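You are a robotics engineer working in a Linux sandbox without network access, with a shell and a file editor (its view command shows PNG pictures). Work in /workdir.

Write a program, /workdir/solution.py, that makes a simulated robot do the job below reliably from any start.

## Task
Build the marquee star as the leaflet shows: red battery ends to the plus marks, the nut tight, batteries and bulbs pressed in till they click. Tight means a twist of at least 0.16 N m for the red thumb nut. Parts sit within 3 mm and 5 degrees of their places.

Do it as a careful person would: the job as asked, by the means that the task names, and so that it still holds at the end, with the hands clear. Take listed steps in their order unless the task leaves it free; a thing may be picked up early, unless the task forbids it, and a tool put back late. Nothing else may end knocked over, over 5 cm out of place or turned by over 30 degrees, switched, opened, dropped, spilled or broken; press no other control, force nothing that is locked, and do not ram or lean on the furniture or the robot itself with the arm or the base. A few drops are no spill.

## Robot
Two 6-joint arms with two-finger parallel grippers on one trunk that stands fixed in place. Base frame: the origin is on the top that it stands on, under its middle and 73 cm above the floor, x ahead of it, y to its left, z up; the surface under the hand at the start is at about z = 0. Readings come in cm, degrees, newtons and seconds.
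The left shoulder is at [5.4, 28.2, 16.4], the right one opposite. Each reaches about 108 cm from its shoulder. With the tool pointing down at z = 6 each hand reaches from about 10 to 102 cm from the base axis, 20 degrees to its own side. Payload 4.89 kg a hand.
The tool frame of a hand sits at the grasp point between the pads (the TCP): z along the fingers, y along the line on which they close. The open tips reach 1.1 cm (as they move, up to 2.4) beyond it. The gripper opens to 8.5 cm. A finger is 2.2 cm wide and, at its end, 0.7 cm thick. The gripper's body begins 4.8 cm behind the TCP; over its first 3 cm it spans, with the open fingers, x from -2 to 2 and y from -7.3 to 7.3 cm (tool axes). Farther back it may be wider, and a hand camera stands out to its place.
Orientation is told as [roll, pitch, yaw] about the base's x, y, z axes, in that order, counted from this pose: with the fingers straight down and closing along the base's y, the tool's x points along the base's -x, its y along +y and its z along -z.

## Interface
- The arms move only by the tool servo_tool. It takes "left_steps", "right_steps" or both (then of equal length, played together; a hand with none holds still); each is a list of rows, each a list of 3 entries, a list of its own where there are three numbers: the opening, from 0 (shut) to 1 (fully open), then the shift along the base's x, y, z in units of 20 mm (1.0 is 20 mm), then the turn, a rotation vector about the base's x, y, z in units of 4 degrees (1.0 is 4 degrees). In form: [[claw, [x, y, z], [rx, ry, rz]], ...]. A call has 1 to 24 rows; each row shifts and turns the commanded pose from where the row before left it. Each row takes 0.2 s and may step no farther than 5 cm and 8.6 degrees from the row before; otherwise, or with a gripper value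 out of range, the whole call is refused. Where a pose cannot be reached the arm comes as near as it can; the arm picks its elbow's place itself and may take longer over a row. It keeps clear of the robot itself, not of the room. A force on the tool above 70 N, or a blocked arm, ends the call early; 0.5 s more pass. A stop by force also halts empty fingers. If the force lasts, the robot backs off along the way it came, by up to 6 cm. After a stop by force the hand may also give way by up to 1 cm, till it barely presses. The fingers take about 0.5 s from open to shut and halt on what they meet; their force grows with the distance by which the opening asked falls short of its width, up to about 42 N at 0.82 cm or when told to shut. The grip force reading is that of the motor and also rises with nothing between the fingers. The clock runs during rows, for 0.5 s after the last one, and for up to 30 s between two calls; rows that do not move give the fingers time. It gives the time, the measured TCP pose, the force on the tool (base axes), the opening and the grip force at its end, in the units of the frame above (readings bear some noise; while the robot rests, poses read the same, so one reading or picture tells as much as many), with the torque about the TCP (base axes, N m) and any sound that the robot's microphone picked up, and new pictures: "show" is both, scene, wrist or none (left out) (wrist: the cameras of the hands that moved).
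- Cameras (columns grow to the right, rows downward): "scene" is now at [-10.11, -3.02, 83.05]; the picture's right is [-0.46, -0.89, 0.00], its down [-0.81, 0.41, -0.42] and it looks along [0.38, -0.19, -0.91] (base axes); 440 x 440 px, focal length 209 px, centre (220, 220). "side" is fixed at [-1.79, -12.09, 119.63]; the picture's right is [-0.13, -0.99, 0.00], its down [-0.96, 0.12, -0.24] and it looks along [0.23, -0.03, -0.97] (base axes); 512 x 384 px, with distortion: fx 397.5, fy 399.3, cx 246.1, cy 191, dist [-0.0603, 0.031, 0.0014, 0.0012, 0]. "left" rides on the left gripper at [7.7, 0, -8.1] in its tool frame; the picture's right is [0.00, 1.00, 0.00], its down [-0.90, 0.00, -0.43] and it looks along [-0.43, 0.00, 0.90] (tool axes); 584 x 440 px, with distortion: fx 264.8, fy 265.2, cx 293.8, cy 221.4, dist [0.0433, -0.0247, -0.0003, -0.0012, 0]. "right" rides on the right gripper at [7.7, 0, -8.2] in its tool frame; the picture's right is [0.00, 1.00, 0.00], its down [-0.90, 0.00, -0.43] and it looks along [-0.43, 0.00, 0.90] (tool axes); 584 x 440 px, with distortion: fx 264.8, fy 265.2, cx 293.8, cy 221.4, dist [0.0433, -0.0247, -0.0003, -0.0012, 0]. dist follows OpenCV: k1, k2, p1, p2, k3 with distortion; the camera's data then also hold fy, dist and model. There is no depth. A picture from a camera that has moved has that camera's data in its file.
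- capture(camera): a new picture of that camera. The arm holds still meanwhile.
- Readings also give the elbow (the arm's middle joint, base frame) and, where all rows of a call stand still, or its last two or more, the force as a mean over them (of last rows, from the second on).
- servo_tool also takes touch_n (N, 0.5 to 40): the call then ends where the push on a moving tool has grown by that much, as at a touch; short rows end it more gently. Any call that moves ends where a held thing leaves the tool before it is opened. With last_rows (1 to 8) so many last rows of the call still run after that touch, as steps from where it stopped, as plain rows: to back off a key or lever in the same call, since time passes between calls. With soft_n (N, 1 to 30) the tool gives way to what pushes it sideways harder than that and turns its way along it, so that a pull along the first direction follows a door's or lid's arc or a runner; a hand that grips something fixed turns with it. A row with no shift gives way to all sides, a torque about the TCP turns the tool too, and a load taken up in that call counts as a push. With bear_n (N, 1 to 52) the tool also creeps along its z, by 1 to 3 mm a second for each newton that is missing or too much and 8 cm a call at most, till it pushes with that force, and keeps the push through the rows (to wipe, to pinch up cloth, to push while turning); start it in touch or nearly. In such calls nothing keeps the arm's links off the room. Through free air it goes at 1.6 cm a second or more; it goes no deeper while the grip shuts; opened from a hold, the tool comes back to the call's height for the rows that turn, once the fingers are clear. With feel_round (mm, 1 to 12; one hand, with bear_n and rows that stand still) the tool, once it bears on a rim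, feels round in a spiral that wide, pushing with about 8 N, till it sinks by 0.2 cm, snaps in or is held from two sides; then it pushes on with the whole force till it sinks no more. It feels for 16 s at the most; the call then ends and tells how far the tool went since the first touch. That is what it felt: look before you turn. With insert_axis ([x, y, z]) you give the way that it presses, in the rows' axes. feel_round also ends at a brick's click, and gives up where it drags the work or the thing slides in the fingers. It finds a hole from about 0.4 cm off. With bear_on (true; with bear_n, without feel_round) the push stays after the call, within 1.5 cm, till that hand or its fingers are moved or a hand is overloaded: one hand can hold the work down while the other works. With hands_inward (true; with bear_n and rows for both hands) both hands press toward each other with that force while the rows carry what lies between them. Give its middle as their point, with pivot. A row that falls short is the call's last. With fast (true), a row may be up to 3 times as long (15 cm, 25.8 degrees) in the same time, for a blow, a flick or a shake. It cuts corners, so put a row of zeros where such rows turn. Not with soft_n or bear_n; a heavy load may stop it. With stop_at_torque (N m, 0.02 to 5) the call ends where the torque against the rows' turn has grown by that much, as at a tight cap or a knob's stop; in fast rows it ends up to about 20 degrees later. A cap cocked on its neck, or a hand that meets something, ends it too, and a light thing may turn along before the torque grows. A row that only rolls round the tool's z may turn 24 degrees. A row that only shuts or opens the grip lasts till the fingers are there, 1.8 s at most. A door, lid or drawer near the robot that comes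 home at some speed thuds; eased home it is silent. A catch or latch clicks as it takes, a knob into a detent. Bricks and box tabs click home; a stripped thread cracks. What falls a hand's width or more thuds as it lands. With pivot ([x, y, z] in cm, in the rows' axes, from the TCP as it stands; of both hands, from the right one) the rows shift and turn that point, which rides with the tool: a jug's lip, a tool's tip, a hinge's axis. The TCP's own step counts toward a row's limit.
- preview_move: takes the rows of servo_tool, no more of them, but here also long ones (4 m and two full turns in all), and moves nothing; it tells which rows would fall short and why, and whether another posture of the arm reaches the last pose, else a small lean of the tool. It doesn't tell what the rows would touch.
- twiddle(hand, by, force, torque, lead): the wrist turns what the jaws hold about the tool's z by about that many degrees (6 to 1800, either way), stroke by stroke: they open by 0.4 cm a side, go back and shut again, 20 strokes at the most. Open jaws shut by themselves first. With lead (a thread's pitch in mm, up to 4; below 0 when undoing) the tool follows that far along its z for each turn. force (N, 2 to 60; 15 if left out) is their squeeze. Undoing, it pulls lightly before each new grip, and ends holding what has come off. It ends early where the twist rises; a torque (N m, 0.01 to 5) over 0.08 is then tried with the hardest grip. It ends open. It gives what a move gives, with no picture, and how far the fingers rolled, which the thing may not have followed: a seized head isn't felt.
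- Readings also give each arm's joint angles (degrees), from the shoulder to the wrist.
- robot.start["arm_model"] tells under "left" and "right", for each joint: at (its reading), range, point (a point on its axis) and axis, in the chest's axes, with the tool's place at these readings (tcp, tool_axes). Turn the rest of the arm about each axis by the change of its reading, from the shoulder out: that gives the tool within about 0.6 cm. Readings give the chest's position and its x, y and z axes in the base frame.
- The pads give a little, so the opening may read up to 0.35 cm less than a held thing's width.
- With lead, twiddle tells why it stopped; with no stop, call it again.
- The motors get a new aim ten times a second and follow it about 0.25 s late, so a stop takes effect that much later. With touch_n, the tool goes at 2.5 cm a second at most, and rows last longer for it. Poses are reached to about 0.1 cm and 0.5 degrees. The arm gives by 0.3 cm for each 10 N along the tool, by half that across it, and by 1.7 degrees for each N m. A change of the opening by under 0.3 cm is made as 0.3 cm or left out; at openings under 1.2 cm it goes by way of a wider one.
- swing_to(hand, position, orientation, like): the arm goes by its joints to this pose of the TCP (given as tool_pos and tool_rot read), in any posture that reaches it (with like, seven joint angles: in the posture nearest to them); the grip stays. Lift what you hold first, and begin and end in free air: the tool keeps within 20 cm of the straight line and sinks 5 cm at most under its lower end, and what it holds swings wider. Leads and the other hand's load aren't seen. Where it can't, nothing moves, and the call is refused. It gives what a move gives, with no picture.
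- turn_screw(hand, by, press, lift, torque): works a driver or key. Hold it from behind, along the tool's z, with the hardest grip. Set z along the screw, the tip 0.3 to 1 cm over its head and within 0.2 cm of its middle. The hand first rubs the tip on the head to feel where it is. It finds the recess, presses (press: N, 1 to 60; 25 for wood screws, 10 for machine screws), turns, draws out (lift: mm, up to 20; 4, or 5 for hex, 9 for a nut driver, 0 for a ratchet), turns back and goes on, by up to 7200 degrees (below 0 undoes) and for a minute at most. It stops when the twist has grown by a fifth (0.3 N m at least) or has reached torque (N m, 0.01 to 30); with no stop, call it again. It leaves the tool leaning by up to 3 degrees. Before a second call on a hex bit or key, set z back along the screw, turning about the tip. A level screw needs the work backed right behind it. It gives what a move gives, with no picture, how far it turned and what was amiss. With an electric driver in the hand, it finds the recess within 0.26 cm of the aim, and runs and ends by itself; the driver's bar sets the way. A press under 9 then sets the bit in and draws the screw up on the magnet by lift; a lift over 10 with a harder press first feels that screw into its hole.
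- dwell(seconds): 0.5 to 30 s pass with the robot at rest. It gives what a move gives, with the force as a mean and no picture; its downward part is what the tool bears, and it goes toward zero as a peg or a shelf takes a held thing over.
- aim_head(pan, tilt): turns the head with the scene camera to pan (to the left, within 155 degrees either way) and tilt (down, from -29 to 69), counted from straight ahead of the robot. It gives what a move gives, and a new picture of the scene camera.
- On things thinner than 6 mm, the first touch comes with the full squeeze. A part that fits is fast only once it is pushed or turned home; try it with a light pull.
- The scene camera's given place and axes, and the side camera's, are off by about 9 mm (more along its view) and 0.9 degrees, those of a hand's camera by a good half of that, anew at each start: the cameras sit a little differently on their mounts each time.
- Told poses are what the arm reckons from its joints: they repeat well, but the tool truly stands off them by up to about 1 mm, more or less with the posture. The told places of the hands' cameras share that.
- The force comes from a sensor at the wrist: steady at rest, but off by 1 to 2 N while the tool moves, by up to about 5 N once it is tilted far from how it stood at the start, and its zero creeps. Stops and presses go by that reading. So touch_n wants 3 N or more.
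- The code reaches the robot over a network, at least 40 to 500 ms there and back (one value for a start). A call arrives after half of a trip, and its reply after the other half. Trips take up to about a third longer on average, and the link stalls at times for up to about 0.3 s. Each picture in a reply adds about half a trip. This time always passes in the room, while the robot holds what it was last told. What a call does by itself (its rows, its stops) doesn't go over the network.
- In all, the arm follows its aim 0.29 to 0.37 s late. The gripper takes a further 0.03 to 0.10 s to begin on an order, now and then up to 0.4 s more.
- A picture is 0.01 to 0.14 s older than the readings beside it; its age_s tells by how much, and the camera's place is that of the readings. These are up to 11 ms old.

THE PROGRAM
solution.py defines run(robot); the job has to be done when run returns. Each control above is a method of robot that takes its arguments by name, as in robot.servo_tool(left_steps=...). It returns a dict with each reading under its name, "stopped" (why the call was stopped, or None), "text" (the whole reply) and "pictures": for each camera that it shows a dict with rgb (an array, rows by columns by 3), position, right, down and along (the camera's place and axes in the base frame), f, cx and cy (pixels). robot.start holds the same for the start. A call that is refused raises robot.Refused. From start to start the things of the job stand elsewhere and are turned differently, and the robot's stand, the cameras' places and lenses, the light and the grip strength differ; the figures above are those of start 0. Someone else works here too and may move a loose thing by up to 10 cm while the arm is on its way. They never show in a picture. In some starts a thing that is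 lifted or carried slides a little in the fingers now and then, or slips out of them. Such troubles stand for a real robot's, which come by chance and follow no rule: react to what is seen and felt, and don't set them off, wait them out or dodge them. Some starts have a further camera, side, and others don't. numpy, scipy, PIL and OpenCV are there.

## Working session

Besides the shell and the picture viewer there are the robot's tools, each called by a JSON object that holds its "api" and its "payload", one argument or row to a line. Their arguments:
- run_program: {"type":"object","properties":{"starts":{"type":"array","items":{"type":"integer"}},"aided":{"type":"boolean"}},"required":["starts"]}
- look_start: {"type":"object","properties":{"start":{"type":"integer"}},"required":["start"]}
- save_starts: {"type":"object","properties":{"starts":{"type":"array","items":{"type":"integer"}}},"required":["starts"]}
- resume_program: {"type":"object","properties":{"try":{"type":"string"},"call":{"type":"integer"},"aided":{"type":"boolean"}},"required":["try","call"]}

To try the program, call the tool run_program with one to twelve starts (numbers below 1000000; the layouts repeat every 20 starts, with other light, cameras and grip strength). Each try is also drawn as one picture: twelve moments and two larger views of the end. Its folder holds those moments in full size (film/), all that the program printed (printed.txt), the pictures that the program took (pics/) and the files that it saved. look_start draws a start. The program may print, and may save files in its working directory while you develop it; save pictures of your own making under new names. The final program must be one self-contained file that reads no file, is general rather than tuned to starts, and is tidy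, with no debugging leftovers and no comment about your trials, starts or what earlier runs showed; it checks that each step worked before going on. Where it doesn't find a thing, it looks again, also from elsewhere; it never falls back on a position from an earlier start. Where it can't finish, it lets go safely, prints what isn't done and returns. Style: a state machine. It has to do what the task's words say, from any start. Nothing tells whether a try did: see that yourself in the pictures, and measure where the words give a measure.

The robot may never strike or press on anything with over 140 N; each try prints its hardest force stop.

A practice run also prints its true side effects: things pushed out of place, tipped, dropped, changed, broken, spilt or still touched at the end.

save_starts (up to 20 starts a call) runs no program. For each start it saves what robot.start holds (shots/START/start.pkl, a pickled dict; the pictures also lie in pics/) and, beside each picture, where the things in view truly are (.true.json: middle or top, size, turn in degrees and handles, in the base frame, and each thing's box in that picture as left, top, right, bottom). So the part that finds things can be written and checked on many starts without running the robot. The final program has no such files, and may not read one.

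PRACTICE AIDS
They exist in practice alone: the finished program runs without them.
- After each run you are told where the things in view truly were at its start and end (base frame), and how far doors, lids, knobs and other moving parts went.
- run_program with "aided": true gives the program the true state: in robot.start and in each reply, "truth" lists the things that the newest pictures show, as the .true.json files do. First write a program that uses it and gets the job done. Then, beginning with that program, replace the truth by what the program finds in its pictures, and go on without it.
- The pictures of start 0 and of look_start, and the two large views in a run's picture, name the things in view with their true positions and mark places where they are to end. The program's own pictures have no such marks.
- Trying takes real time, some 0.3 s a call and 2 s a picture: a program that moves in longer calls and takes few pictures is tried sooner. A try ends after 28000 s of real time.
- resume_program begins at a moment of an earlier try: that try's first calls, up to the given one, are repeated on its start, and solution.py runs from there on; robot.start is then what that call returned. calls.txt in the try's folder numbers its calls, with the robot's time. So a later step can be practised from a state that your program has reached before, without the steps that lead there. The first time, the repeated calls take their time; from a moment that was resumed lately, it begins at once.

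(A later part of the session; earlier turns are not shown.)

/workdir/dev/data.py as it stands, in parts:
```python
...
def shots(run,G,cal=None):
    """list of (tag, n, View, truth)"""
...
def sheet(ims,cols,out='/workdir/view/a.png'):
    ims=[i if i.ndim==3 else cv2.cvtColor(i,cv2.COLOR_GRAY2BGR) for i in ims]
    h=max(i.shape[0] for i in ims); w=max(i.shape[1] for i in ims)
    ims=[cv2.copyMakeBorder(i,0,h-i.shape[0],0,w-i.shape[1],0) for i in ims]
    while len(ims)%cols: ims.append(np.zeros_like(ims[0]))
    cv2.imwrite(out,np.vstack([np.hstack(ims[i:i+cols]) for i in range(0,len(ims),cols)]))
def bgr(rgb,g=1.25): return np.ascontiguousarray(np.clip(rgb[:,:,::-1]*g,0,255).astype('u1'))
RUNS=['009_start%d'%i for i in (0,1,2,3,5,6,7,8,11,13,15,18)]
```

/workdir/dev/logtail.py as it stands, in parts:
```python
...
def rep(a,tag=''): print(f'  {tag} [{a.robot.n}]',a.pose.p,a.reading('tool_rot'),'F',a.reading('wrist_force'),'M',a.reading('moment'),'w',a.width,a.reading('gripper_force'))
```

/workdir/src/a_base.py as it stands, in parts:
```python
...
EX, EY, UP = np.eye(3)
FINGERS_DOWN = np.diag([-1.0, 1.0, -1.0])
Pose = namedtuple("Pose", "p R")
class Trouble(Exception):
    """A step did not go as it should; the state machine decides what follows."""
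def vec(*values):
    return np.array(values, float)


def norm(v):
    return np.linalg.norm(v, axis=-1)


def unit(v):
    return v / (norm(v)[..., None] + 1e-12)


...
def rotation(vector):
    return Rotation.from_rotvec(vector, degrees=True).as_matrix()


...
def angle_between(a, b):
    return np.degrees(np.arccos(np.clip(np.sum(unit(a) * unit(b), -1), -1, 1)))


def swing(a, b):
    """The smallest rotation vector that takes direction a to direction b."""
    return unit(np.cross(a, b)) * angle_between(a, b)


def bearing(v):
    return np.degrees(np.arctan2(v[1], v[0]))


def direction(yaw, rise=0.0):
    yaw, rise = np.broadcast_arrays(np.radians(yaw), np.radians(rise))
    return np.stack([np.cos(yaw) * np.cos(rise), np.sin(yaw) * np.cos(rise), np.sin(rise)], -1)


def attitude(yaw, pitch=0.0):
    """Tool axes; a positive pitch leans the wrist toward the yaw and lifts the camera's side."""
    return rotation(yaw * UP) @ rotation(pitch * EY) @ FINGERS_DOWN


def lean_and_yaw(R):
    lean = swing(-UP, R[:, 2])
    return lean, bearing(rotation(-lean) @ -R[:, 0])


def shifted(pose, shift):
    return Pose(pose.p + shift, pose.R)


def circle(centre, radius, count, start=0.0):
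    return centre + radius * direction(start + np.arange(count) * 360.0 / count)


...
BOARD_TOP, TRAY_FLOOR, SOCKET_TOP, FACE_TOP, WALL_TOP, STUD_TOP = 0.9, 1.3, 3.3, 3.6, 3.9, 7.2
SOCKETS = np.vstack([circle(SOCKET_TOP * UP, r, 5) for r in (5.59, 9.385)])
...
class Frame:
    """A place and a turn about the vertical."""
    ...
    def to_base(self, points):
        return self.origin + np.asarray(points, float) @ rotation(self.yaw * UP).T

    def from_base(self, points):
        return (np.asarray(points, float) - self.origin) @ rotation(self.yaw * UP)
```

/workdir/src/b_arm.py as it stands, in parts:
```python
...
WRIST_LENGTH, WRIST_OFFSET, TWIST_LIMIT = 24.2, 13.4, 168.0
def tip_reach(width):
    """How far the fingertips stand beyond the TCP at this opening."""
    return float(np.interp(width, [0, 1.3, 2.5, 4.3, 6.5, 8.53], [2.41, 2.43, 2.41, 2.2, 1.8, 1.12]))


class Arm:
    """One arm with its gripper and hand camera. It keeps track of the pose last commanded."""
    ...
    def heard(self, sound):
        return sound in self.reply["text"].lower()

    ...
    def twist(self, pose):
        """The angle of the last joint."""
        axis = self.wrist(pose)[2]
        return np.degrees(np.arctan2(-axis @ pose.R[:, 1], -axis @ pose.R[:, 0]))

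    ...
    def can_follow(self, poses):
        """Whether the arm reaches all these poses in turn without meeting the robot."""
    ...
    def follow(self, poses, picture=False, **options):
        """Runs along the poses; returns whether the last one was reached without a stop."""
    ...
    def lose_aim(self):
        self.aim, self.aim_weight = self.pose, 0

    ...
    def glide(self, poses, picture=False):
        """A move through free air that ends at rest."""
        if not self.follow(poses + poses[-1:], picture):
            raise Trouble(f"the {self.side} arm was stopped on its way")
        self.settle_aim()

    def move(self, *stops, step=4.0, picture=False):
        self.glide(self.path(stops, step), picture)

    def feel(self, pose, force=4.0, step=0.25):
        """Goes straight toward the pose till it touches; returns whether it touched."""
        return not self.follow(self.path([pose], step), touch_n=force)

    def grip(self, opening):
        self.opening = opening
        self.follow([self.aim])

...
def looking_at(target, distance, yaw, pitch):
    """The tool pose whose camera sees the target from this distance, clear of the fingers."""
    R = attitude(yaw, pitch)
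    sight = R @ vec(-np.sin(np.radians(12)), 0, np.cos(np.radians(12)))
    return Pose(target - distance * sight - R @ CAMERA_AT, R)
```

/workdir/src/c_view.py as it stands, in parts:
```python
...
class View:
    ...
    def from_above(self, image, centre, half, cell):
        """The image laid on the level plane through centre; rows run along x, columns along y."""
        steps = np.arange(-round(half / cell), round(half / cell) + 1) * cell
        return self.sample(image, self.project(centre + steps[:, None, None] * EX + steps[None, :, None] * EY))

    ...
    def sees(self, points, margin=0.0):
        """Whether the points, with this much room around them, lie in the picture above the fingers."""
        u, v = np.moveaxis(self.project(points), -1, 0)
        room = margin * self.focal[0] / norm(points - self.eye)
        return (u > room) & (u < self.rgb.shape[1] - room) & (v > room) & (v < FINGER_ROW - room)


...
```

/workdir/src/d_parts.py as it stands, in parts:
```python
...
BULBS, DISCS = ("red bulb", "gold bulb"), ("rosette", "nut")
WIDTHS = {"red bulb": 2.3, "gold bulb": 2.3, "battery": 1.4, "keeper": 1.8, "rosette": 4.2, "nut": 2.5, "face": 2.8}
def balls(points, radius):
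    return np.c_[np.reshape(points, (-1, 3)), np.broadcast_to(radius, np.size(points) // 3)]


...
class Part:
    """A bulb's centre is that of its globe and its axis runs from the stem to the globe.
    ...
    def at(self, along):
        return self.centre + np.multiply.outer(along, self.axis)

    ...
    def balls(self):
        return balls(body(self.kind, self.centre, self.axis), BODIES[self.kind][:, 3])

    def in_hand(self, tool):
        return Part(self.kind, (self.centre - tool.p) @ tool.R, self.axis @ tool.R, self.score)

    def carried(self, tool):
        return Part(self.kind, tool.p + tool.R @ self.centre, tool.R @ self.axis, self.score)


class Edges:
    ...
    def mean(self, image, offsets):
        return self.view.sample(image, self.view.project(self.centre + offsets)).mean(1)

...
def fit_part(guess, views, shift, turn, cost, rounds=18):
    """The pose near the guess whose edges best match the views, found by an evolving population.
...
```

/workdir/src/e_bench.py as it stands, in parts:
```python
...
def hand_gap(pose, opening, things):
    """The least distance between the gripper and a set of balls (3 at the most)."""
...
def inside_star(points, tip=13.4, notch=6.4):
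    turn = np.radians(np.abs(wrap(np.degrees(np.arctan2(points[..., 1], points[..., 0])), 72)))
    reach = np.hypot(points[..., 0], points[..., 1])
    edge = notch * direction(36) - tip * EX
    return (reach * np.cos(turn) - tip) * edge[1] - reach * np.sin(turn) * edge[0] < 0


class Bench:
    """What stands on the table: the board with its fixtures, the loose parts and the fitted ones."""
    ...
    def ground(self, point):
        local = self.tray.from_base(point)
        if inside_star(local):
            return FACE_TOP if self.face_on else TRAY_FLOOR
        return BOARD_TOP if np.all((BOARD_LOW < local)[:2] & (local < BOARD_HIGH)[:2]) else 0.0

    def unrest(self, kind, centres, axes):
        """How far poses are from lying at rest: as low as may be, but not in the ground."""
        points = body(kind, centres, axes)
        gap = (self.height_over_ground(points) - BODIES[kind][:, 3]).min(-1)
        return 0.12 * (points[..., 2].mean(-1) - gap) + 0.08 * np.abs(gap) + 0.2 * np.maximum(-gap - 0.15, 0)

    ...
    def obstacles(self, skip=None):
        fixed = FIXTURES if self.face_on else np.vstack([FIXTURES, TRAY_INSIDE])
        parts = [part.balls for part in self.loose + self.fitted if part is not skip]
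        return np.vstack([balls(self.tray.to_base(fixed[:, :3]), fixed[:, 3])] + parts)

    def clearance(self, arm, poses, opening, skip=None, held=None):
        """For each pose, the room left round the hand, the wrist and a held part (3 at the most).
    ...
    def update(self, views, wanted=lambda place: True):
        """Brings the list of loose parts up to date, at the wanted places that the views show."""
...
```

```bash
cd /workdir; cat > src/f_grasp.py <<'EOF'
# ---------------------------------------------------------------- grasps

Grasp = namedtuple("Grasp", "pose width cost")


def grasp_at(point, R, width, aside, height, cost):
    """The grasp that has the point between the pads, aside from their middle and this far over the tips."""
    return Grasp(Pose(point - R @ vec(aside, 0, tip_reach(width) - height), R), width, cost)


def heading_and_rise(axis):
    return bearing(axis), 90 - angle_between(axis, UP)


def fitting_grasps(part):
    """Grasps from which the part can go straight to its place."""
    (heading, rise), width = heading_and_rise(part.axis), WIDTHS[part.kind]
    if part.kind in BULBS:
        for slant, turn in product((26, 30, 34), (0, -7, 7)):
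            if 20 < 90 - rise - slant < 53:
                yield grasp_at(part.centre, attitude(heading + turn, 90 - rise - slant), width, -0.4, 0.6,
                               abs(slant - 30) / 50 + abs(turn) / 70)
    elif part.kind == "battery":
        for way, end in product((1, -1), (1, -1)):
            pitch = 12 * end - rise
            yield grasp_at(part.at(1.55 * end), attitude(heading + 90 * (1 - way), way * pitch), width, 0, 0.35,
                           abs(pitch) / 100 + 0.2 * (way < 0))
    elif part.kind == "keeper":
        for turn, along in product((0, 180), (0, -1.7, 1.7)):
            raised = part.centre[2] > 1.5 and along == 0
            yield grasp_at(part.at(along), attitude(heading + turn), width, 0, 0.4 if raised else 0.12, abs(along) / 4)
    elif rise > 77:
        for yaw in range(0, 360, 10):
            yield grasp_at(part.centre, attitude(yaw), width, 0, 0.3, 0)


def shifting_grasps(part):
    """Grasps that will do for taking the part to a clear place."""
    (heading, rise), width = heading_and_rise(part.axis), WIDTHS[part.kind]
    if part.kind in BULBS:
        holds = [*product([0], [width], range(0, 360, 15), (-0.6, 0, 0.6), [0.6]),
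                 *product([-1.35], [1.72], (0, 180), (-0.7, 0.7), [0.4]), *product([-2.9], [1.0], (0, 180), [0], [0.35])]
    elif part.kind in DISCS:
        holds = product([0], [width], range(0, 360, 10 if rise > 77 else 180), (-0.4, 0, 0.4), [0.3])
    else:
        holds = product((-2, -1, 0, 1, 2), [width], (0, 180), [0], [0.45 if part.kind == "battery" else 0.12])
    leans = np.vstack([0 * UP, circle(0 * UP, 18, 4 if part.kind in BULBS + ("battery",) else 0, heading)])
    for (along, width, turn, aside, height), lean in product(holds, leans):
        grasp = grasp_at(part.at(along), rotation(lean) @ attitude(heading + turn), width, aside, height,
                         norm(lean) / 120 + abs(aside) / 5 + abs(along) / 12)
        if part.kind not in BULBS or hand_gap(grasp.pose, width, part.balls) > -0.03:
            yield grasp


def seat_poses(held, goal):
    """Tool poses that put the held part at the goal."""
    if goal.kind in BULBS + DISCS:
        upright = rotation(swing(FINGERS_DOWN @ held.axis, UP)) @ FINGERS_DOWN
        attitudes = [rotation(yaw * UP) @ upright for yaw in range(0, 360, 15)]
    else:
        attitudes = []
        for axis in [goal.axis] + [-goal.axis] * (goal.kind == "keeper"):
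            R = attitude(bearing(axis) - bearing(FINGERS_DOWN @ held.axis))
            attitudes.append(rotation(swing(R @ held.axis, axis)) @ R)
    return [Pose(goal.centre - R @ held.centre, R) for R in attitudes]


EOF
sed -i 's|np.arange(count) \* 360.0 / count|np.linspace(0, 360, count, endpoint=False)|' src/a_base.py
cat > dev/t13.py <<'EOF'
from t5 import *
exec(open('/workdir/src/f_grasp.py').read(),G); globals().update(G)
st=pickle.load(open('/workdir/shots/0/start.pkl','rb'))
class Rb: start=st
arm=Arm(Rb,'left'); nd=0;n=0
for run in RUNS:
    cal=pickle.load(open(f'/workdir/runs/{run}/cal.pkl','rb')); B=Bench(Frame(*cal['tray']))
    B.loose=[Part(*p) for p in pickle.load(open(f'/workdir/runs/{run}/parts.pkl','rb'))]
    out=[];t0=time.time()
    for p in B.loose:
        def best(H):
            return max([(B.clearance(arm,[h.pose],h.width+.5,p)[0],h.width) for h in H if abs(arm.twist(h.pose))<TWIST_LIMIT],default=(-9,0))
        d=best(fitting_grasps(p))[0]; n+=1
        if d<.15:
            a,w=best(shifting_grasps(p)); nd+=1
            if a<.4: out.append(f"{p.kind[:4]}({d:.1f},{a:.2f},{w}){'!!'+str(B.tray.from_base(p.centre).round(1)) if a<.15 else ''}")
    print(run[9:],round(time.time()-t0,1),' '.join(out))
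print(nd,n)
EOF
cd dev; python t13.py
```

```text
0 0.8 
1 1.0 gold(-0.7,0.08,2.3)!![-2.5 19.9  2.2]
2 1.1 gold(-1.0,-0.18,1.72)!![-1.8 26.1  2.1]
3 1.1 gold(-0.5,0.30,2.3)
5 0.6 red (-0.5,0.06,2.3)!![ 4.2 36.5  2.3]
6 1.3 red (-0.1,0.27,2.3) red (-0.3,0.33,2.3)
7 1.3 gold(-0.2,-0.07,2.3)!![ 1.  16.4  2.2] gold(-1.1,-0.67,2.3)!![-3.3 32.   2.2] red (-1.1,0.23,2.3) red (-0.1,0.30,1.72)
8 1.2 batt(0.1,0.28,1.4) gold(-1.1,-0.01,2.3)!![-15.3  17.8   1.1]
11 0.8 
13 1.5 gold(-1.7,0.15,2.3)!![-14.7  26.2   1.2]
15 1.5 red (-0.2,0.04,2.3)!![21.1 25.6  2.1] red (-0.2,0.08,2.3)!![ 0.9 29.7  2.1]
18 0.9 nut(-9.0,0.20,2.5)
58 179
```

```bash
cd /workdir; python - <<'EOF'
s=open('src/f_grasp.py').read()
s=s.replace('''*product([-1.35], [1.72], (0, 180), (-0.7, 0.7), [0.4]), *product([-2.9], [1.0], (0, 180), [0], [0.35])]''','''*product([-2.1], [1.72], (0, 180), [0], [0.4]), *product((-2.85, -3.5), [1.0], (0, 180), [0], [0.3])]''')
s=s.replace("if part.kind not in BULBS or hand_gap","if part.kind not in BULBS or along or hand_gap")
open('src/f_grasp.py','w').write(s)
EOF
cd dev; python t13.py; cat > t14.py <<'EOF'
from t5 import *
ims=[]
for run,c in (('1',(-2.5,19.9)),('2',(-1.8,26.1)),('5',(4.2,36.5)),('7',(1,16.4)),('7',(-3.3,32)),('8',(-15.3,17.8)),('15',(21.1,25.6)),('15',(.9,29.7))):
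    V,cal=shots('009_start'+run,G); T=Frame(*cal['tray']); P=T.to_base(vec(*c,2))
    v=min([v for v in V if v.side=='left' and v.sees(P,4)],key=lambda v:norm((v.eye-P)[:2])/(v.eye[2]))
    ims.append(bgr(v.from_above(v.rgb,P,6,.04)))
sheet(ims,4)
EOF
python t14.py
```

```text
0 0.8 
1 1.0 
2 1.1 gold(-1.0,0.40,1.0)
3 1.0 gold(-0.5,0.30,2.3)
5 0.6 red (-0.5,0.06,2.3)!![ 4.2 36.5  2.3]
6 1.2 red (-0.1,0.27,2.3) red (-0.3,0.33,2.3)
7 1.3 gold(-0.2,-0.07,2.3)!![ 1.  16.4  2.2] gold(-1.1,-0.67,2.3)!![-3.3 32.   2.2] red (-0.1,0.35,1.0)
8 1.2 batt(0.1,0.28,1.4) gold(-1.1,-0.01,2.3)!![-15.3  17.8   1.1]
11 0.8 
13 1.6 gold(-1.7,0.15,2.3)!![-14.7  26.2   1.2]
15 1.6 red (-0.2,0.13,1.72)!![21.1 25.6  2.1] red (-0.2,0.08,2.3)!![ 0.9 29.7  2.1]
18 0.9 nut(-9.0,0.20,2.5)
58 179
```

View /workdir/view/a.png

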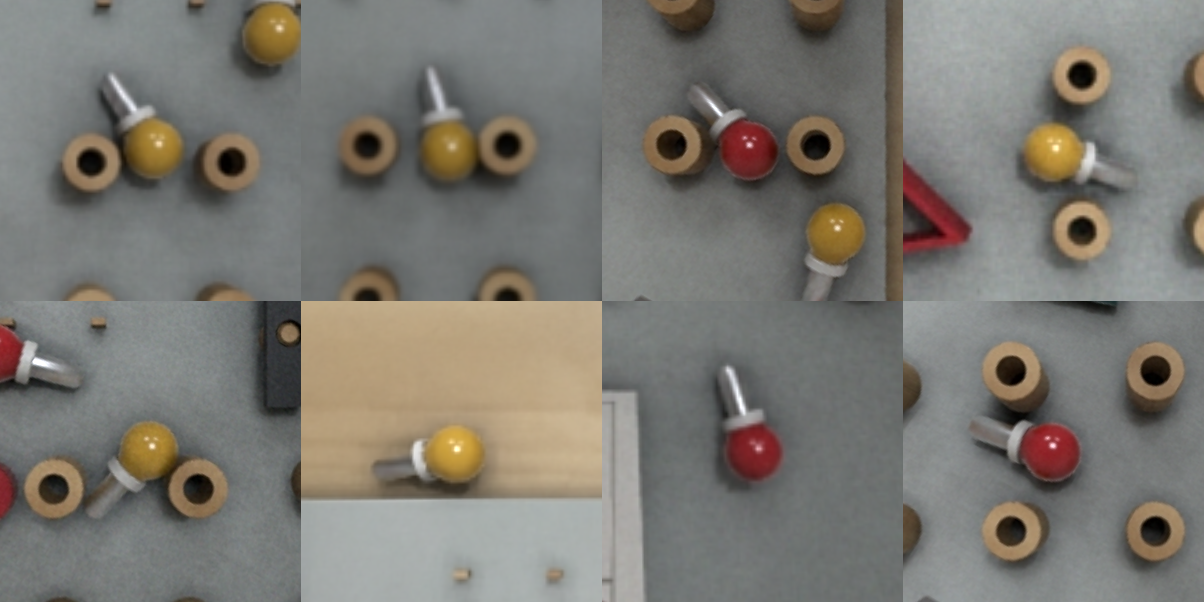

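```bash
cd /workdir; python - <<'EOF'
s=open('src/f_grasp.py').read()
a=s.index("    if part.kind in BULBS:\n        holds"); b=s.index("def seat_poses")
s=s[:a]+'''    if part.kind in BULBS:
        holds = [*product([0], [width], np.add.outer((0, 180), range(-40, 41, 10)).flat, (-0.8, -0.4, 0, 0.4, 0.8),
                          (0.6, 0.2)),
                 *product([-2.1], [1.72], (0, 180), [0], [0.4]), *product((-2.85, -3.3, -3.9), [1.0], (0, 180), [0], [0.3]),
                 *product([-1.2], [4.7], (90, 270), (-0.6, 0, 0.6), [0.55])]
    elif part.kind in DISCS:
        holds = product([0], [width], range(0, 360, 10 if rise > 77 else 180), (-0.5, 0, 0.5), (0.3, 0))
    else:
        holds = product((-2, -1, 0, 1, 2), [width], (0, 180), [0], (0.45, 0.2) if part.kind == "battery" else [0.12])
    leans = np.vstack([0 * UP, circle(0 * UP, 18, 4 if part.kind in BULBS + ("battery",) else 0, heading)])
    for (along, width, turn, aside, height), lean in product(holds, leans):
        grasp = grasp_at(part.at(along), rotation(lean) @ attitude(heading + turn), width, aside, height,
                         norm(lean) / 120 + abs(aside) / 5 + abs(along) / 12 + 0.15 * (height < 0.25) + 0.3 * (width > 4.5))
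        if part.kind not in BULBS or along or hand_gap(grasp.pose, width, part.balls) > -0.03:
            yield grasp


'''+s[b:]
open('src/f_grasp.py','w').write(s)
s=open('dev/t13.py').read()
s=s.replace("h.width+.5","h.width+.4")
open('dev/t13.py','w').write(s)
EOF
cd dev; python t13.py
```

```text
0 2.4 
1 3.2 
2 3.4 red (-0.5,0.38,2.3)
3 3.3 
5 1.7 
6 4.0 
7 4.5 gold(-1.1,-0.01,4.7)!![-3.3 32.   2.2]
8 3.9 batt(0.1,0.33,1.4)
11 2.5 
13 5.2 
15 5.2 
18 3.0 
58 179
```

```bash
cd /workdir; cat > src/g_worker.py <<'EOF'
# ---------------------------------------------------------------- an arm at the bench

def at_height(pose, least):
    return Pose(np.r_[pose.p[:2], max(pose.p[2], least)], pose.R)


class Worker:
    """Moves an arm about the bench without touching anything, and looks, takes and lays down."""

    def __init__(self, arm, bench):
        self.arm, self.bench, self.held, self.held_width = arm, bench, None, 0.0
        self.hub = vec(38, -12 * arm.inward, 30)

    def room(self, poses, opening=None, skip=None):
        return self.bench.clearance(self.arm, poses, self.arm.opening if opening is None else opening, skip)

    def awkwardness(self, pose):
        twist = abs(self.arm.twist(pose))
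        return np.inf if twist > TWIST_LIMIT else 0.1 * (twist / 180) ** 2

    def route(self, stops):
        """A clear path to the first stop, from which the arm also reaches the others; else None."""
        arm, goal, previews = self.arm, stops[0], 0
        hub = Pose(self.hub, attitude(lean_and_yaw(goal.R)[1]))
        for height, detour in ((13, []), (19, []), (26, []), (19, [hub]), (34, [hub])):
            up, over = at_height(arm.aim, height), at_height(goal, height)
            if norm((goal.p - arm.aim.p)[:2]) < 10 and height == 13 and angle_between(goal.R, arm.aim.R).max() < 15:
                up, over = at_height(arm.aim, min(goal.p[2], height)), at_height(goal, min(arm.aim.p[2], height))
            crossing = [up] + arm.path(detour + [over], 2.0, up)
            if self.bench.clearance(arm, crossing, max(arm.opening, self.held_width), held=self.held).min() < 0.8:
                continue
            if previews and not detour:
                continue
            path = arm.path([up, up] + detour + [over, over, goal], 2.5 if self.held else 4.0)
            if arm.can_follow(path + arm.path(stops[1:], start=goal)):
                return path
            previews += 1
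            if detour:
                break
        return None

    def go_to_first(self, options, tries=8, picture=False):
        """Goes to the first of the options (stops, thing) that is in reach and returns its thing, else None."""
        failed = []
        for stops, thing in options:
            if any(angle_between(stops[0].R, pose.R).max() < 22 and norm(stops[0].p - pose.p) < 6 for pose in failed):
                continue
            path = self.route(stops)
            if path:
                self.arm.glide(path, picture)
                return thing
            failed.append(stops[0])
            if len(failed) >= tries:
                break
        return None

    def look(self, place, distance, yaw, offsets=(0.0,), pitch=12):
        """Views of a place from about this yaw, one for each sideways offset; none if it is out of reach."""
        options = []
        for turn in (0, -30, 30, -60, 60, -90, 90, -135, 135, 180):
            pose = looking_at(place, distance, yaw + turn, pitch)
            stops = [shifted(pose, offset * pose.R[:, 1]) for offset in offsets]
            if max(map(self.awkwardness, stops)) < 1 and self.room(stops).min() > 1.0:
                options.append((stops, stops))
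        stops = self.go_to_first(options, 5, picture=True)
        views = [self.arm.view()] if stops else []
        for stop in (stops or [])[1:]:
            self.arm.move(stop, picture=True)
            views.append(self.arm.view())
        return views

    def look_closely(self, place, yaw):
        self.arm.opening = min(self.arm.opening, 4.0)
        return self.look(place, 19, yaw, (4.5, -4.5)) or self.look(place, 26, yaw, (5.5, -5.5), 0)

    def rank(self, part, grasps, least):
        """The grasps with room enough round the fingers, the best first."""
        grasps = [grasp for grasp in grasps if self.awkwardness(grasp.pose) < 1]
        rooms = [self.room([grasp.pose], grasp.width + 0.4, part)[0] for grasp in grasps]
        merits = [2 * min(room, 0.45) - grasp.cost - self.awkwardness(grasp.pose) for grasp, room in zip(grasps, rooms)]
        return [grasps[k] for k in np.argsort(merits)[::-1] if rooms[k] > least]

    def take(self, part, grasps):
        """Takes the part by the first of the grasps that is in reach; returns whether one was."""
        arm = self.arm
        arm.opening = min(max(arm.opening, 3.0), 5.5)
        grasp = self.go_to_first([([shifted(g.pose, 5 * UP), g.pose], g) for g in grasps])
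        if grasp is None:
            return False
        spares = (1.4, 1.0, 0.7, 0.55, 0.4)
        arm.opening = grasp.width + next((spare for spare in spares
                                          if self.room([grasp.pose], grasp.width + spare, part)[0] > 0.28), spares[-1])
        arm.move(shifted(grasp.pose, 3.2 * UP))
        if arm.feel(grasp.pose) and arm.pose.p[2] > grasp.pose.p[2] + 0.25:
            raise Trouble(f"the fingers met something above the {part.kind}")
        self.bench.loose = [other for other in self.bench.loose if other is not part]
        arm.grip(0.0)
        if abs(arm.width + 0.1 - grasp.width) > 0.35:
            raise Trouble(f"the fingers did not close on the {part.kind} as expected")
        self.held, self.held_width = part.in_hand(grasp.pose), grasp.width
        self.held.centre[1] *= grasp.width != WIDTHS[part.kind]
        arm.move(shifted(arm.aim, 5 * UP), step=1.0)
        self.check_hold()
        return True

    def check_hold(self):
        if self.arm.width < self.held_width - 0.6:
            kind, self.held = self.held.kind, None
            raise Trouble(f"the {kind} slipped out of the fingers")

    def look_in_hand(self):
        """Measures anew how the part sits in the fingers."""
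        self.check_hold()
        view = self.arm.view()
        expected, closing = self.held.carried(view.tool), view.tool.R[:, 1]

        def unlikely(kind, centres, axes):
            return (np.abs((centres - expected.centre) @ closing) + (kind not in BULBS) * np.abs(axes @ closing)
                    + 0.05 * np.tanh(norm(centres - expected.centre) / 0.4)
                    + 0.04 * np.tanh(angle_between(axes, expected.axis) / 15))

        part = max((fit_part(expected, [view], shift, turn, unlikely) for shift, turn in ((0.15, 0.08), (0.6, 0.4))),
                   key=lambda p: p.score - unlikely(p.kind, p.centre, p.axis))
        if part.score < 0.55 * LEAST_SCORE[part.kind]:
            raise Trouble(f"the {part.kind} was not seen in the fingers")
        self.held = part.in_hand(view.tool)

    def let_go(self, spare=0.8, rise=4.0):
        self.arm.grip(self.arm.width + spare)
        self.held, self.held_width = None, 0.0
        self.arm.move(shifted(self.arm.aim, rise * UP), step=1.0)

    def clear_places(self):
        """Level places with nothing near them, the handiest first."""
        things, places = self.bench.obstacles(), []
        for x, y in product(np.arange(24, 54, 2.0), np.arange(-4, 40, 2.0)):
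            rim = circle(vec(x, y, 0), 4.6, 8)
            place = vec(x, y, self.bench.ground(rim[0]))
            if all(self.bench.ground(point) == place[2] for point in rim):
                free = (norm(things[:, :3] - place) - things[:, 3]).min()
                if free > 4.0:
                    places.append((norm(place - vec(40, 16, 0)) - 5 * min(free, 7), place))
        return [place for _, place in sorted(places, key=lambda entry: entry[0])]

    def layings(self):
        """Ways to lay the held part down at a clear place, where it is easy to take again."""
        held, width = self.held, self.held_width
        rise = 12 if held.kind in BULBS else 90 if held.kind in DISCS else 0
        for place, heading in product(self.clear_places()[:6], (-40, 10, -90, 60)):
            laid = Part(held.kind, place, direction(heading, rise))
            laid.centre = place + (BODIES[held.kind][:, 3] - laid.balls[:, 2] + place[2]).max() * UP
            if not self.rank(laid, fitting_grasps(laid), 0.3):
                continue
            R = attitude(heading if held.kind in DISCS else heading - bearing(FINGERS_DOWN @ held.axis))
            R = rotation(swing(R @ held.axis, laid.axis)) @ R
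            poses = [Pose(laid.centre + lift * UP - R @ held.centre, R) for lift in np.arange(0, 1.5, 0.1)]
            pose = next((pose for pose in poses if self.room([pose], width + 0.8)[0] > 0.25), None)
            if pose and self.awkwardness(pose) < 1:
                yield [shifted(pose, 5 * UP), pose], (pose, laid)

    def lay_aside(self):
        found = self.go_to_first(self.layings())
        if found is None:
            raise Trouble(f"there was no clear place for the {self.held.kind}")
        pose, laid = found
        self.check_hold()
        self.arm.move(shifted(pose, 1.5 * UP), step=1.5)
        self.arm.feel(shifted(pose, 0.03 * UP), 3.0)
        self.let_go()
        self.bench.loose.append(laid)
        return laid


EOF
cat > src/h_steps.py <<'EOF'
# ---------------------------------------------------------------- the steps of the leaflet

class Step:
    """Puts one loose part at its goal. The kinds differ in how they go in and how they are made fast."""
    hover, lift_range, spare, tolerance = 1.0, 0.0, 0.8, 0.25

    def __init__(self, name, kind, centre, axis):
        self.name, self.kind, self.centre, self.axis = name, kind, vec(*centre), vec(*axis)
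        self.part = self.worker = None

    def begin(self, worker):
        self.worker, self.arm, self.bench = worker, worker.arm, worker.bench
        tray = self.bench.tray
        self.goal = Part(self.kind, tray.to_base(self.centre), rotation(tray.yaw * UP) @ self.axis)

    def candidates(self):
        """The loose parts of this kind with their fitting grasps, the easiest first."""
        parts = [(part, self.good_grasps(part)) for part in self.bench.loose if part.kind == self.kind]
        return sorted(parts, key=lambda entry: (not entry[1], entry[0].centre[1]))

    def good_grasps(self, part):
        grasps = self.worker.rank(part, fitting_grasps(part), 0.25)
        return grasps if self.kind in BULBS + DISCS else [g for g in grasps if self.seats(part.in_hand(g.pose))]

    def locate(self):
        """Looks closely at a part of this kind; returns whether one is there."""
        for _ in range(4):
            candidates = self.candidates()
            if not candidates:
                break
            part, grasps = candidates[0]
            yaw = lean_and_yaw(grasps[0].pose.R)[1] if grasps and self.kind not in DISCS else -50
            middle = part.balls[:, :3].mean(0)
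            views = self.worker.look_closely(middle, yaw)
            self.bench.loose.remove(part)
            self.bench.update(views, lambda place: norm(place - middle) < 7.5)
            near = [other for other in self.bench.loose if other.kind == self.kind and norm(other.centre - part.centre) < 2.5]
            if near:
                self.part = min(near, key=lambda other: norm(other.centre - part.centre))
                return True
            self.bench.update(views, lambda place: 7.5 <= norm(place - middle) < 15 and self.bench.off_star(place))
        return False

    def take(self):
        """Takes the part; returns whether it can go to its goal as it is held."""
        if self.worker.take(self.part, self.good_grasps(self.part)):
            return True
        if not self.worker.take(self.part, self.worker.rank(self.part, shifting_grasps(self.part), -0.2)):
            raise Trouble(f"the fingers cannot get at the {self.kind}")
        return False

    def seats(self, held):
        """Tool poses at which to let go of the held part, the best first."""
        ranked = []
        for pose in seat_poses(held, self.goal):
            lifts = np.arange(0, self.lift_range + 0.01, 0.1)
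            rooms = self.worker.room([shifted(pose, lift * UP) for lift in lifts], WIDTHS[self.kind] + self.spare)
            k = int(np.argmax(rooms > 0.08))
            lean = -pose.R[:2, 2] @ direction(45)[:2]
            merit = min(rooms[k], 0.8) - lifts[k] + 0.4 * lean - self.worker.awkwardness(pose)
            if rooms[k] > 0.08 and merit > -np.inf:
                ranked.append((merit, shifted(pose, lifts[k] * UP)))
        return [pose for _, pose in sorted(ranked, key=lambda entry: -entry[0])]

    def above(self, seat):
        lowest = self.worker.held.carried(seat).balls
        return shifted(seat, (self.entry + self.hover - (lowest[:, 2] - lowest[:, 3]).min()) * UP)

    def bring(self):
        """Holds the part over its goal, as it sits in the fingers now; returns the tool pose at the goal."""
        worker, seat = self.worker, None
        for _ in range(4):
            seats = self.seats(worker.held)
            if seat:
                seats.sort(key=lambda pose: angle_between(pose.R, seat.R).max())
                if seats and angle_between(seats[0].R, seat.R).max() < 5 and norm(seats[0].p - seat.p) < 0.6:
                    return seats[0]
            seat = worker.go_to_first([([self.above(pose), pose], pose) for pose in seats], picture=True)
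            if seat is None:
                break
            worker.look_in_hand()
        raise Trouble(f"the {self.kind} cannot go in as it is held")

    def sink(self, seat, short=0.15):
        """Lowers the held part to the seat; where it catches on a rim, it feels round for the hole."""
        arm = self.arm
        arm.move(self.above(seat))
        for _ in range(3):
            target = Pose(np.r_[arm.aim.p[:2], seat.p[2] - 0.1], arm.aim.R)
            if not arm.feel(target) or arm.pose.p[2] < seat.p[2] + short:
                return self.worker.check_hold()
            self.worker.check_hold()
            arm.follow([arm.aim], bear_n=8, feel_round=4, insert_axis=[0, 0, -1])
        raise Trouble(f"the {self.kind} did not go down into its place")

    def fit(self):
        self.sink(self.bring())
        self.worker.let_go(self.spare, 6.0)

    def secure(self):
        pass

    def press(self, top, yaws):
        """Presses straight down with the shut fingers, harder by stages, till it clicks."""
        arm = self.arm
        arm.opening = 0.0
        poses = [Pose(top + tip_reach(0) * UP, attitude(yaw)) for yaw in yaws]
        poses = [pose for pose in poses if self.worker.awkwardness(pose) < 1 and self.worker.room([pose])[0] > 0.1]
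        pose = self.worker.go_to_first([([shifted(pose, 3 * UP), pose], pose) for pose in poses])
        if pose is None:
            raise Trouble(f"the fingers cannot reach down to the {self.name}")
        arm.feel(shifted(pose, -0.3 * UP))
        for force in (15, 30, 42, 52):
            arm.follow([arm.aim] * 4, bear_n=force)
            if arm.heard("click"):
                self.clicked = True
                break
        arm.move(shifted(arm.aim, 5 * UP), step=1.0)

    def seen_at_goal(self):
        views = self.worker.look_closely(self.goal.centre, lean_and_yaw(self.arm.aim.R)[1])
        return fit_part(self.goal, views, 0.25, 0.05, lambda *pose: 0)

    def check(self):
        part = self.seen_at_goal()
        print("CHECK", self.name, self.bench.tray.from_base(part.centre), part.axis, part.score)
        self.bench.fitted.append(self.goal)


class BatteryStep(Step):
    entry, lift_range, spare = STUD_TOP, 1.5, 0.45

    def fit(self):
        seat = self.bring()
        self.arm.move(self.above(seat))
        self.arm.move(shifted(seat, 1.8 * UP), step=1.0)
        self.arm.feel(seat, 3.0)
        self.worker.check_hold()
        self.worker.let_go(self.spare, 6.0)

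    def secure(self):
        outward = unit((self.goal.centre - self.bench.tray.origin) * (EX + EY))
        self.press(self.goal.centre + 0.7 * UP + 0.25 * outward, self.bench.tray.yaw + vec(0, 180))


class StudStep(Step):
    entry, lift_range, spare = STUD_TOP, 0.8, 0.5


class NutStep(Step):
    entry = STUD_TOP

    def fit(self):
        seat = self.bring()
        self.arm.move(self.above(seat))
        self.arm.feel(seat, 3.0)
        rep(self.arm, 'nut touch')
        self.arm.follow([self.arm.aim], bear_n=8, feel_round=4, insert_axis=[0, 0, -1])
        rep(self.arm, 'nut felt')
        self.worker.held = None

    def secure(self):
        for k in range(4):
            self.arm.reply = self.arm.robot.twiddle(hand=self.arm.side, by=720, force=20, torque=0.22, lead=1.0)
            rep(self.arm, 'nut twiddle')
            if self.arm.stopped or 'twist' in self.arm.reply['text']:
                break
        self.arm.lose_aim()
        self.arm.opening = self.arm.width
        self.arm.move(shifted(self.arm.aim, 5 * UP), step=1.0)


class BulbStep(Step):
    entry, hover = FACE_TOP, 1.5

    def fit(self):
        self.sink(self.bring(), 0.9)
        self.worker.let_go(self.spare, 5.0)

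    def secure(self):
        yaw = lean_and_yaw(self.arm.aim.R)[1]
        self.press(self.goal.centre + GLOBE * UP, yaw + vec(0, -30, 30, -60, 60, -90, 90, -135, 135))


def leaflet():
    steps = [BatteryStep(f"{which} battery", "battery", (x, 0, 2.0), -EY) for which, x in (("first", -2.03), ("second", 2.03))]
    steps += [StudStep("keeper", "keeper", (0, 0, 2.93), EX), FaceStep(), StudStep("rosette", "rosette", (0, 0, 5.45), UP),
              NutStep("thumb nut", "nut", (0, 0, 6.55), UP)]
    for kind, sockets in zip(BULBS, (SOCKETS[:5], SOCKETS[5:])):
        steps += [BulbStep(f"{kind} {n + 1}", kind, (*sockets[k, :2], FACE_TOP + 1.6), UP) for n, k in enumerate((3, 4, 2, 0, 1))]
    return steps


EOF
python - <<'EOF'
s=open('/workdir/src/e_bench.py').read()
s=s.replace('''    def unrest(self, kind''','''    def off_star(self, point):
        return not inside_star(self.tray.from_base(point), 16.0, 7.4)

    def unrest(self, kind''')
open('/workdir/src/e_bench.py','w').write(s)
EOF
grep -h "star face" -A12 shots/*/pics/000_scene.true.json | head -0; python - <<'EOF'
import json,glob
for s in range(20):
    seen=None
    for f in glob.glob(f'/workdir/shots/{s}/pics/*.true.json'):
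        j=json.load(open(f)); j=j if isinstance(j,list) else j.get('things',j)
        for t in j:
            if t['name']=='star face': seen=t
    print(s,seen and (seen['centre'],seen['yaw'],seen.get('tilt'),seen.get('foot_top_z')),end='; ')
EOF
```

```text
0 ([24.4, -63.1, 1.8], 93.0, 0, [0.9, 2.6]); 1 ([30.8, -59.7, 1.8], -117.0, 0, [0.9, 2.6]); 2 ([25.4, -65.4, 1.8], 40.0, 0, [0.9, 2.6]); 3 ([25.3, -63.4, 1.8], -112.0, 0, [0.9, 2.6]); 4 ([29.3, -59.9, 1.8], 129.0, 0, [0.9, 2.6]); 5 ([29.4, -48.5, 1.8], 106.0, 0, [0.9, 2.6]); 6 ([24.4, -61.5, 1.8], -7.0, 0, [0.9, 2.6]); 7 ([27.7, -59.2, 1.8], 169.0, 0, [0.9, 2.6]); 8 ([24.9, -64.4, 1.8], 95.0, 0, [0.9, 2.6]); 9 ([30.6, -55.6, 1.8], 103.0, 0, [0.9, 2.6]); 10 ([25.2, -56.9, 1.8], -176.0, 0, [0.9, 2.6]); 11 ([29.1, -56.3, 1.8], 114.0, 0, [0.9, 2.6]); 12 ([32.1, -54.5, 1.8], 8.0, 0, [0.9, 2.6]); 13 ([31.9, -55.0, 1.8], -54.0, 0, [0.9, 2.6]); 14 ([28.8, -56.8, 1.8], -18.0, 0, [0.9, 2.6]); 15 ([27.8, -50.8, 1.8], -89.0, 0, [0.9, 2.6]); 16 ([30.0, -65.3, 1.8], -114.0, 0, [0.9, 2.6]); 17 ([34.1, -59.8, 1.8], -61.0, 0, [0.9, 2.6]); 18 ([27.2, -58.1, 1.8], 15.0, 0, [0.9, 2.6]); 19 ([24.0, -63.7, 1.8], 103.0, 0, [0.9, 2.6]); 
```

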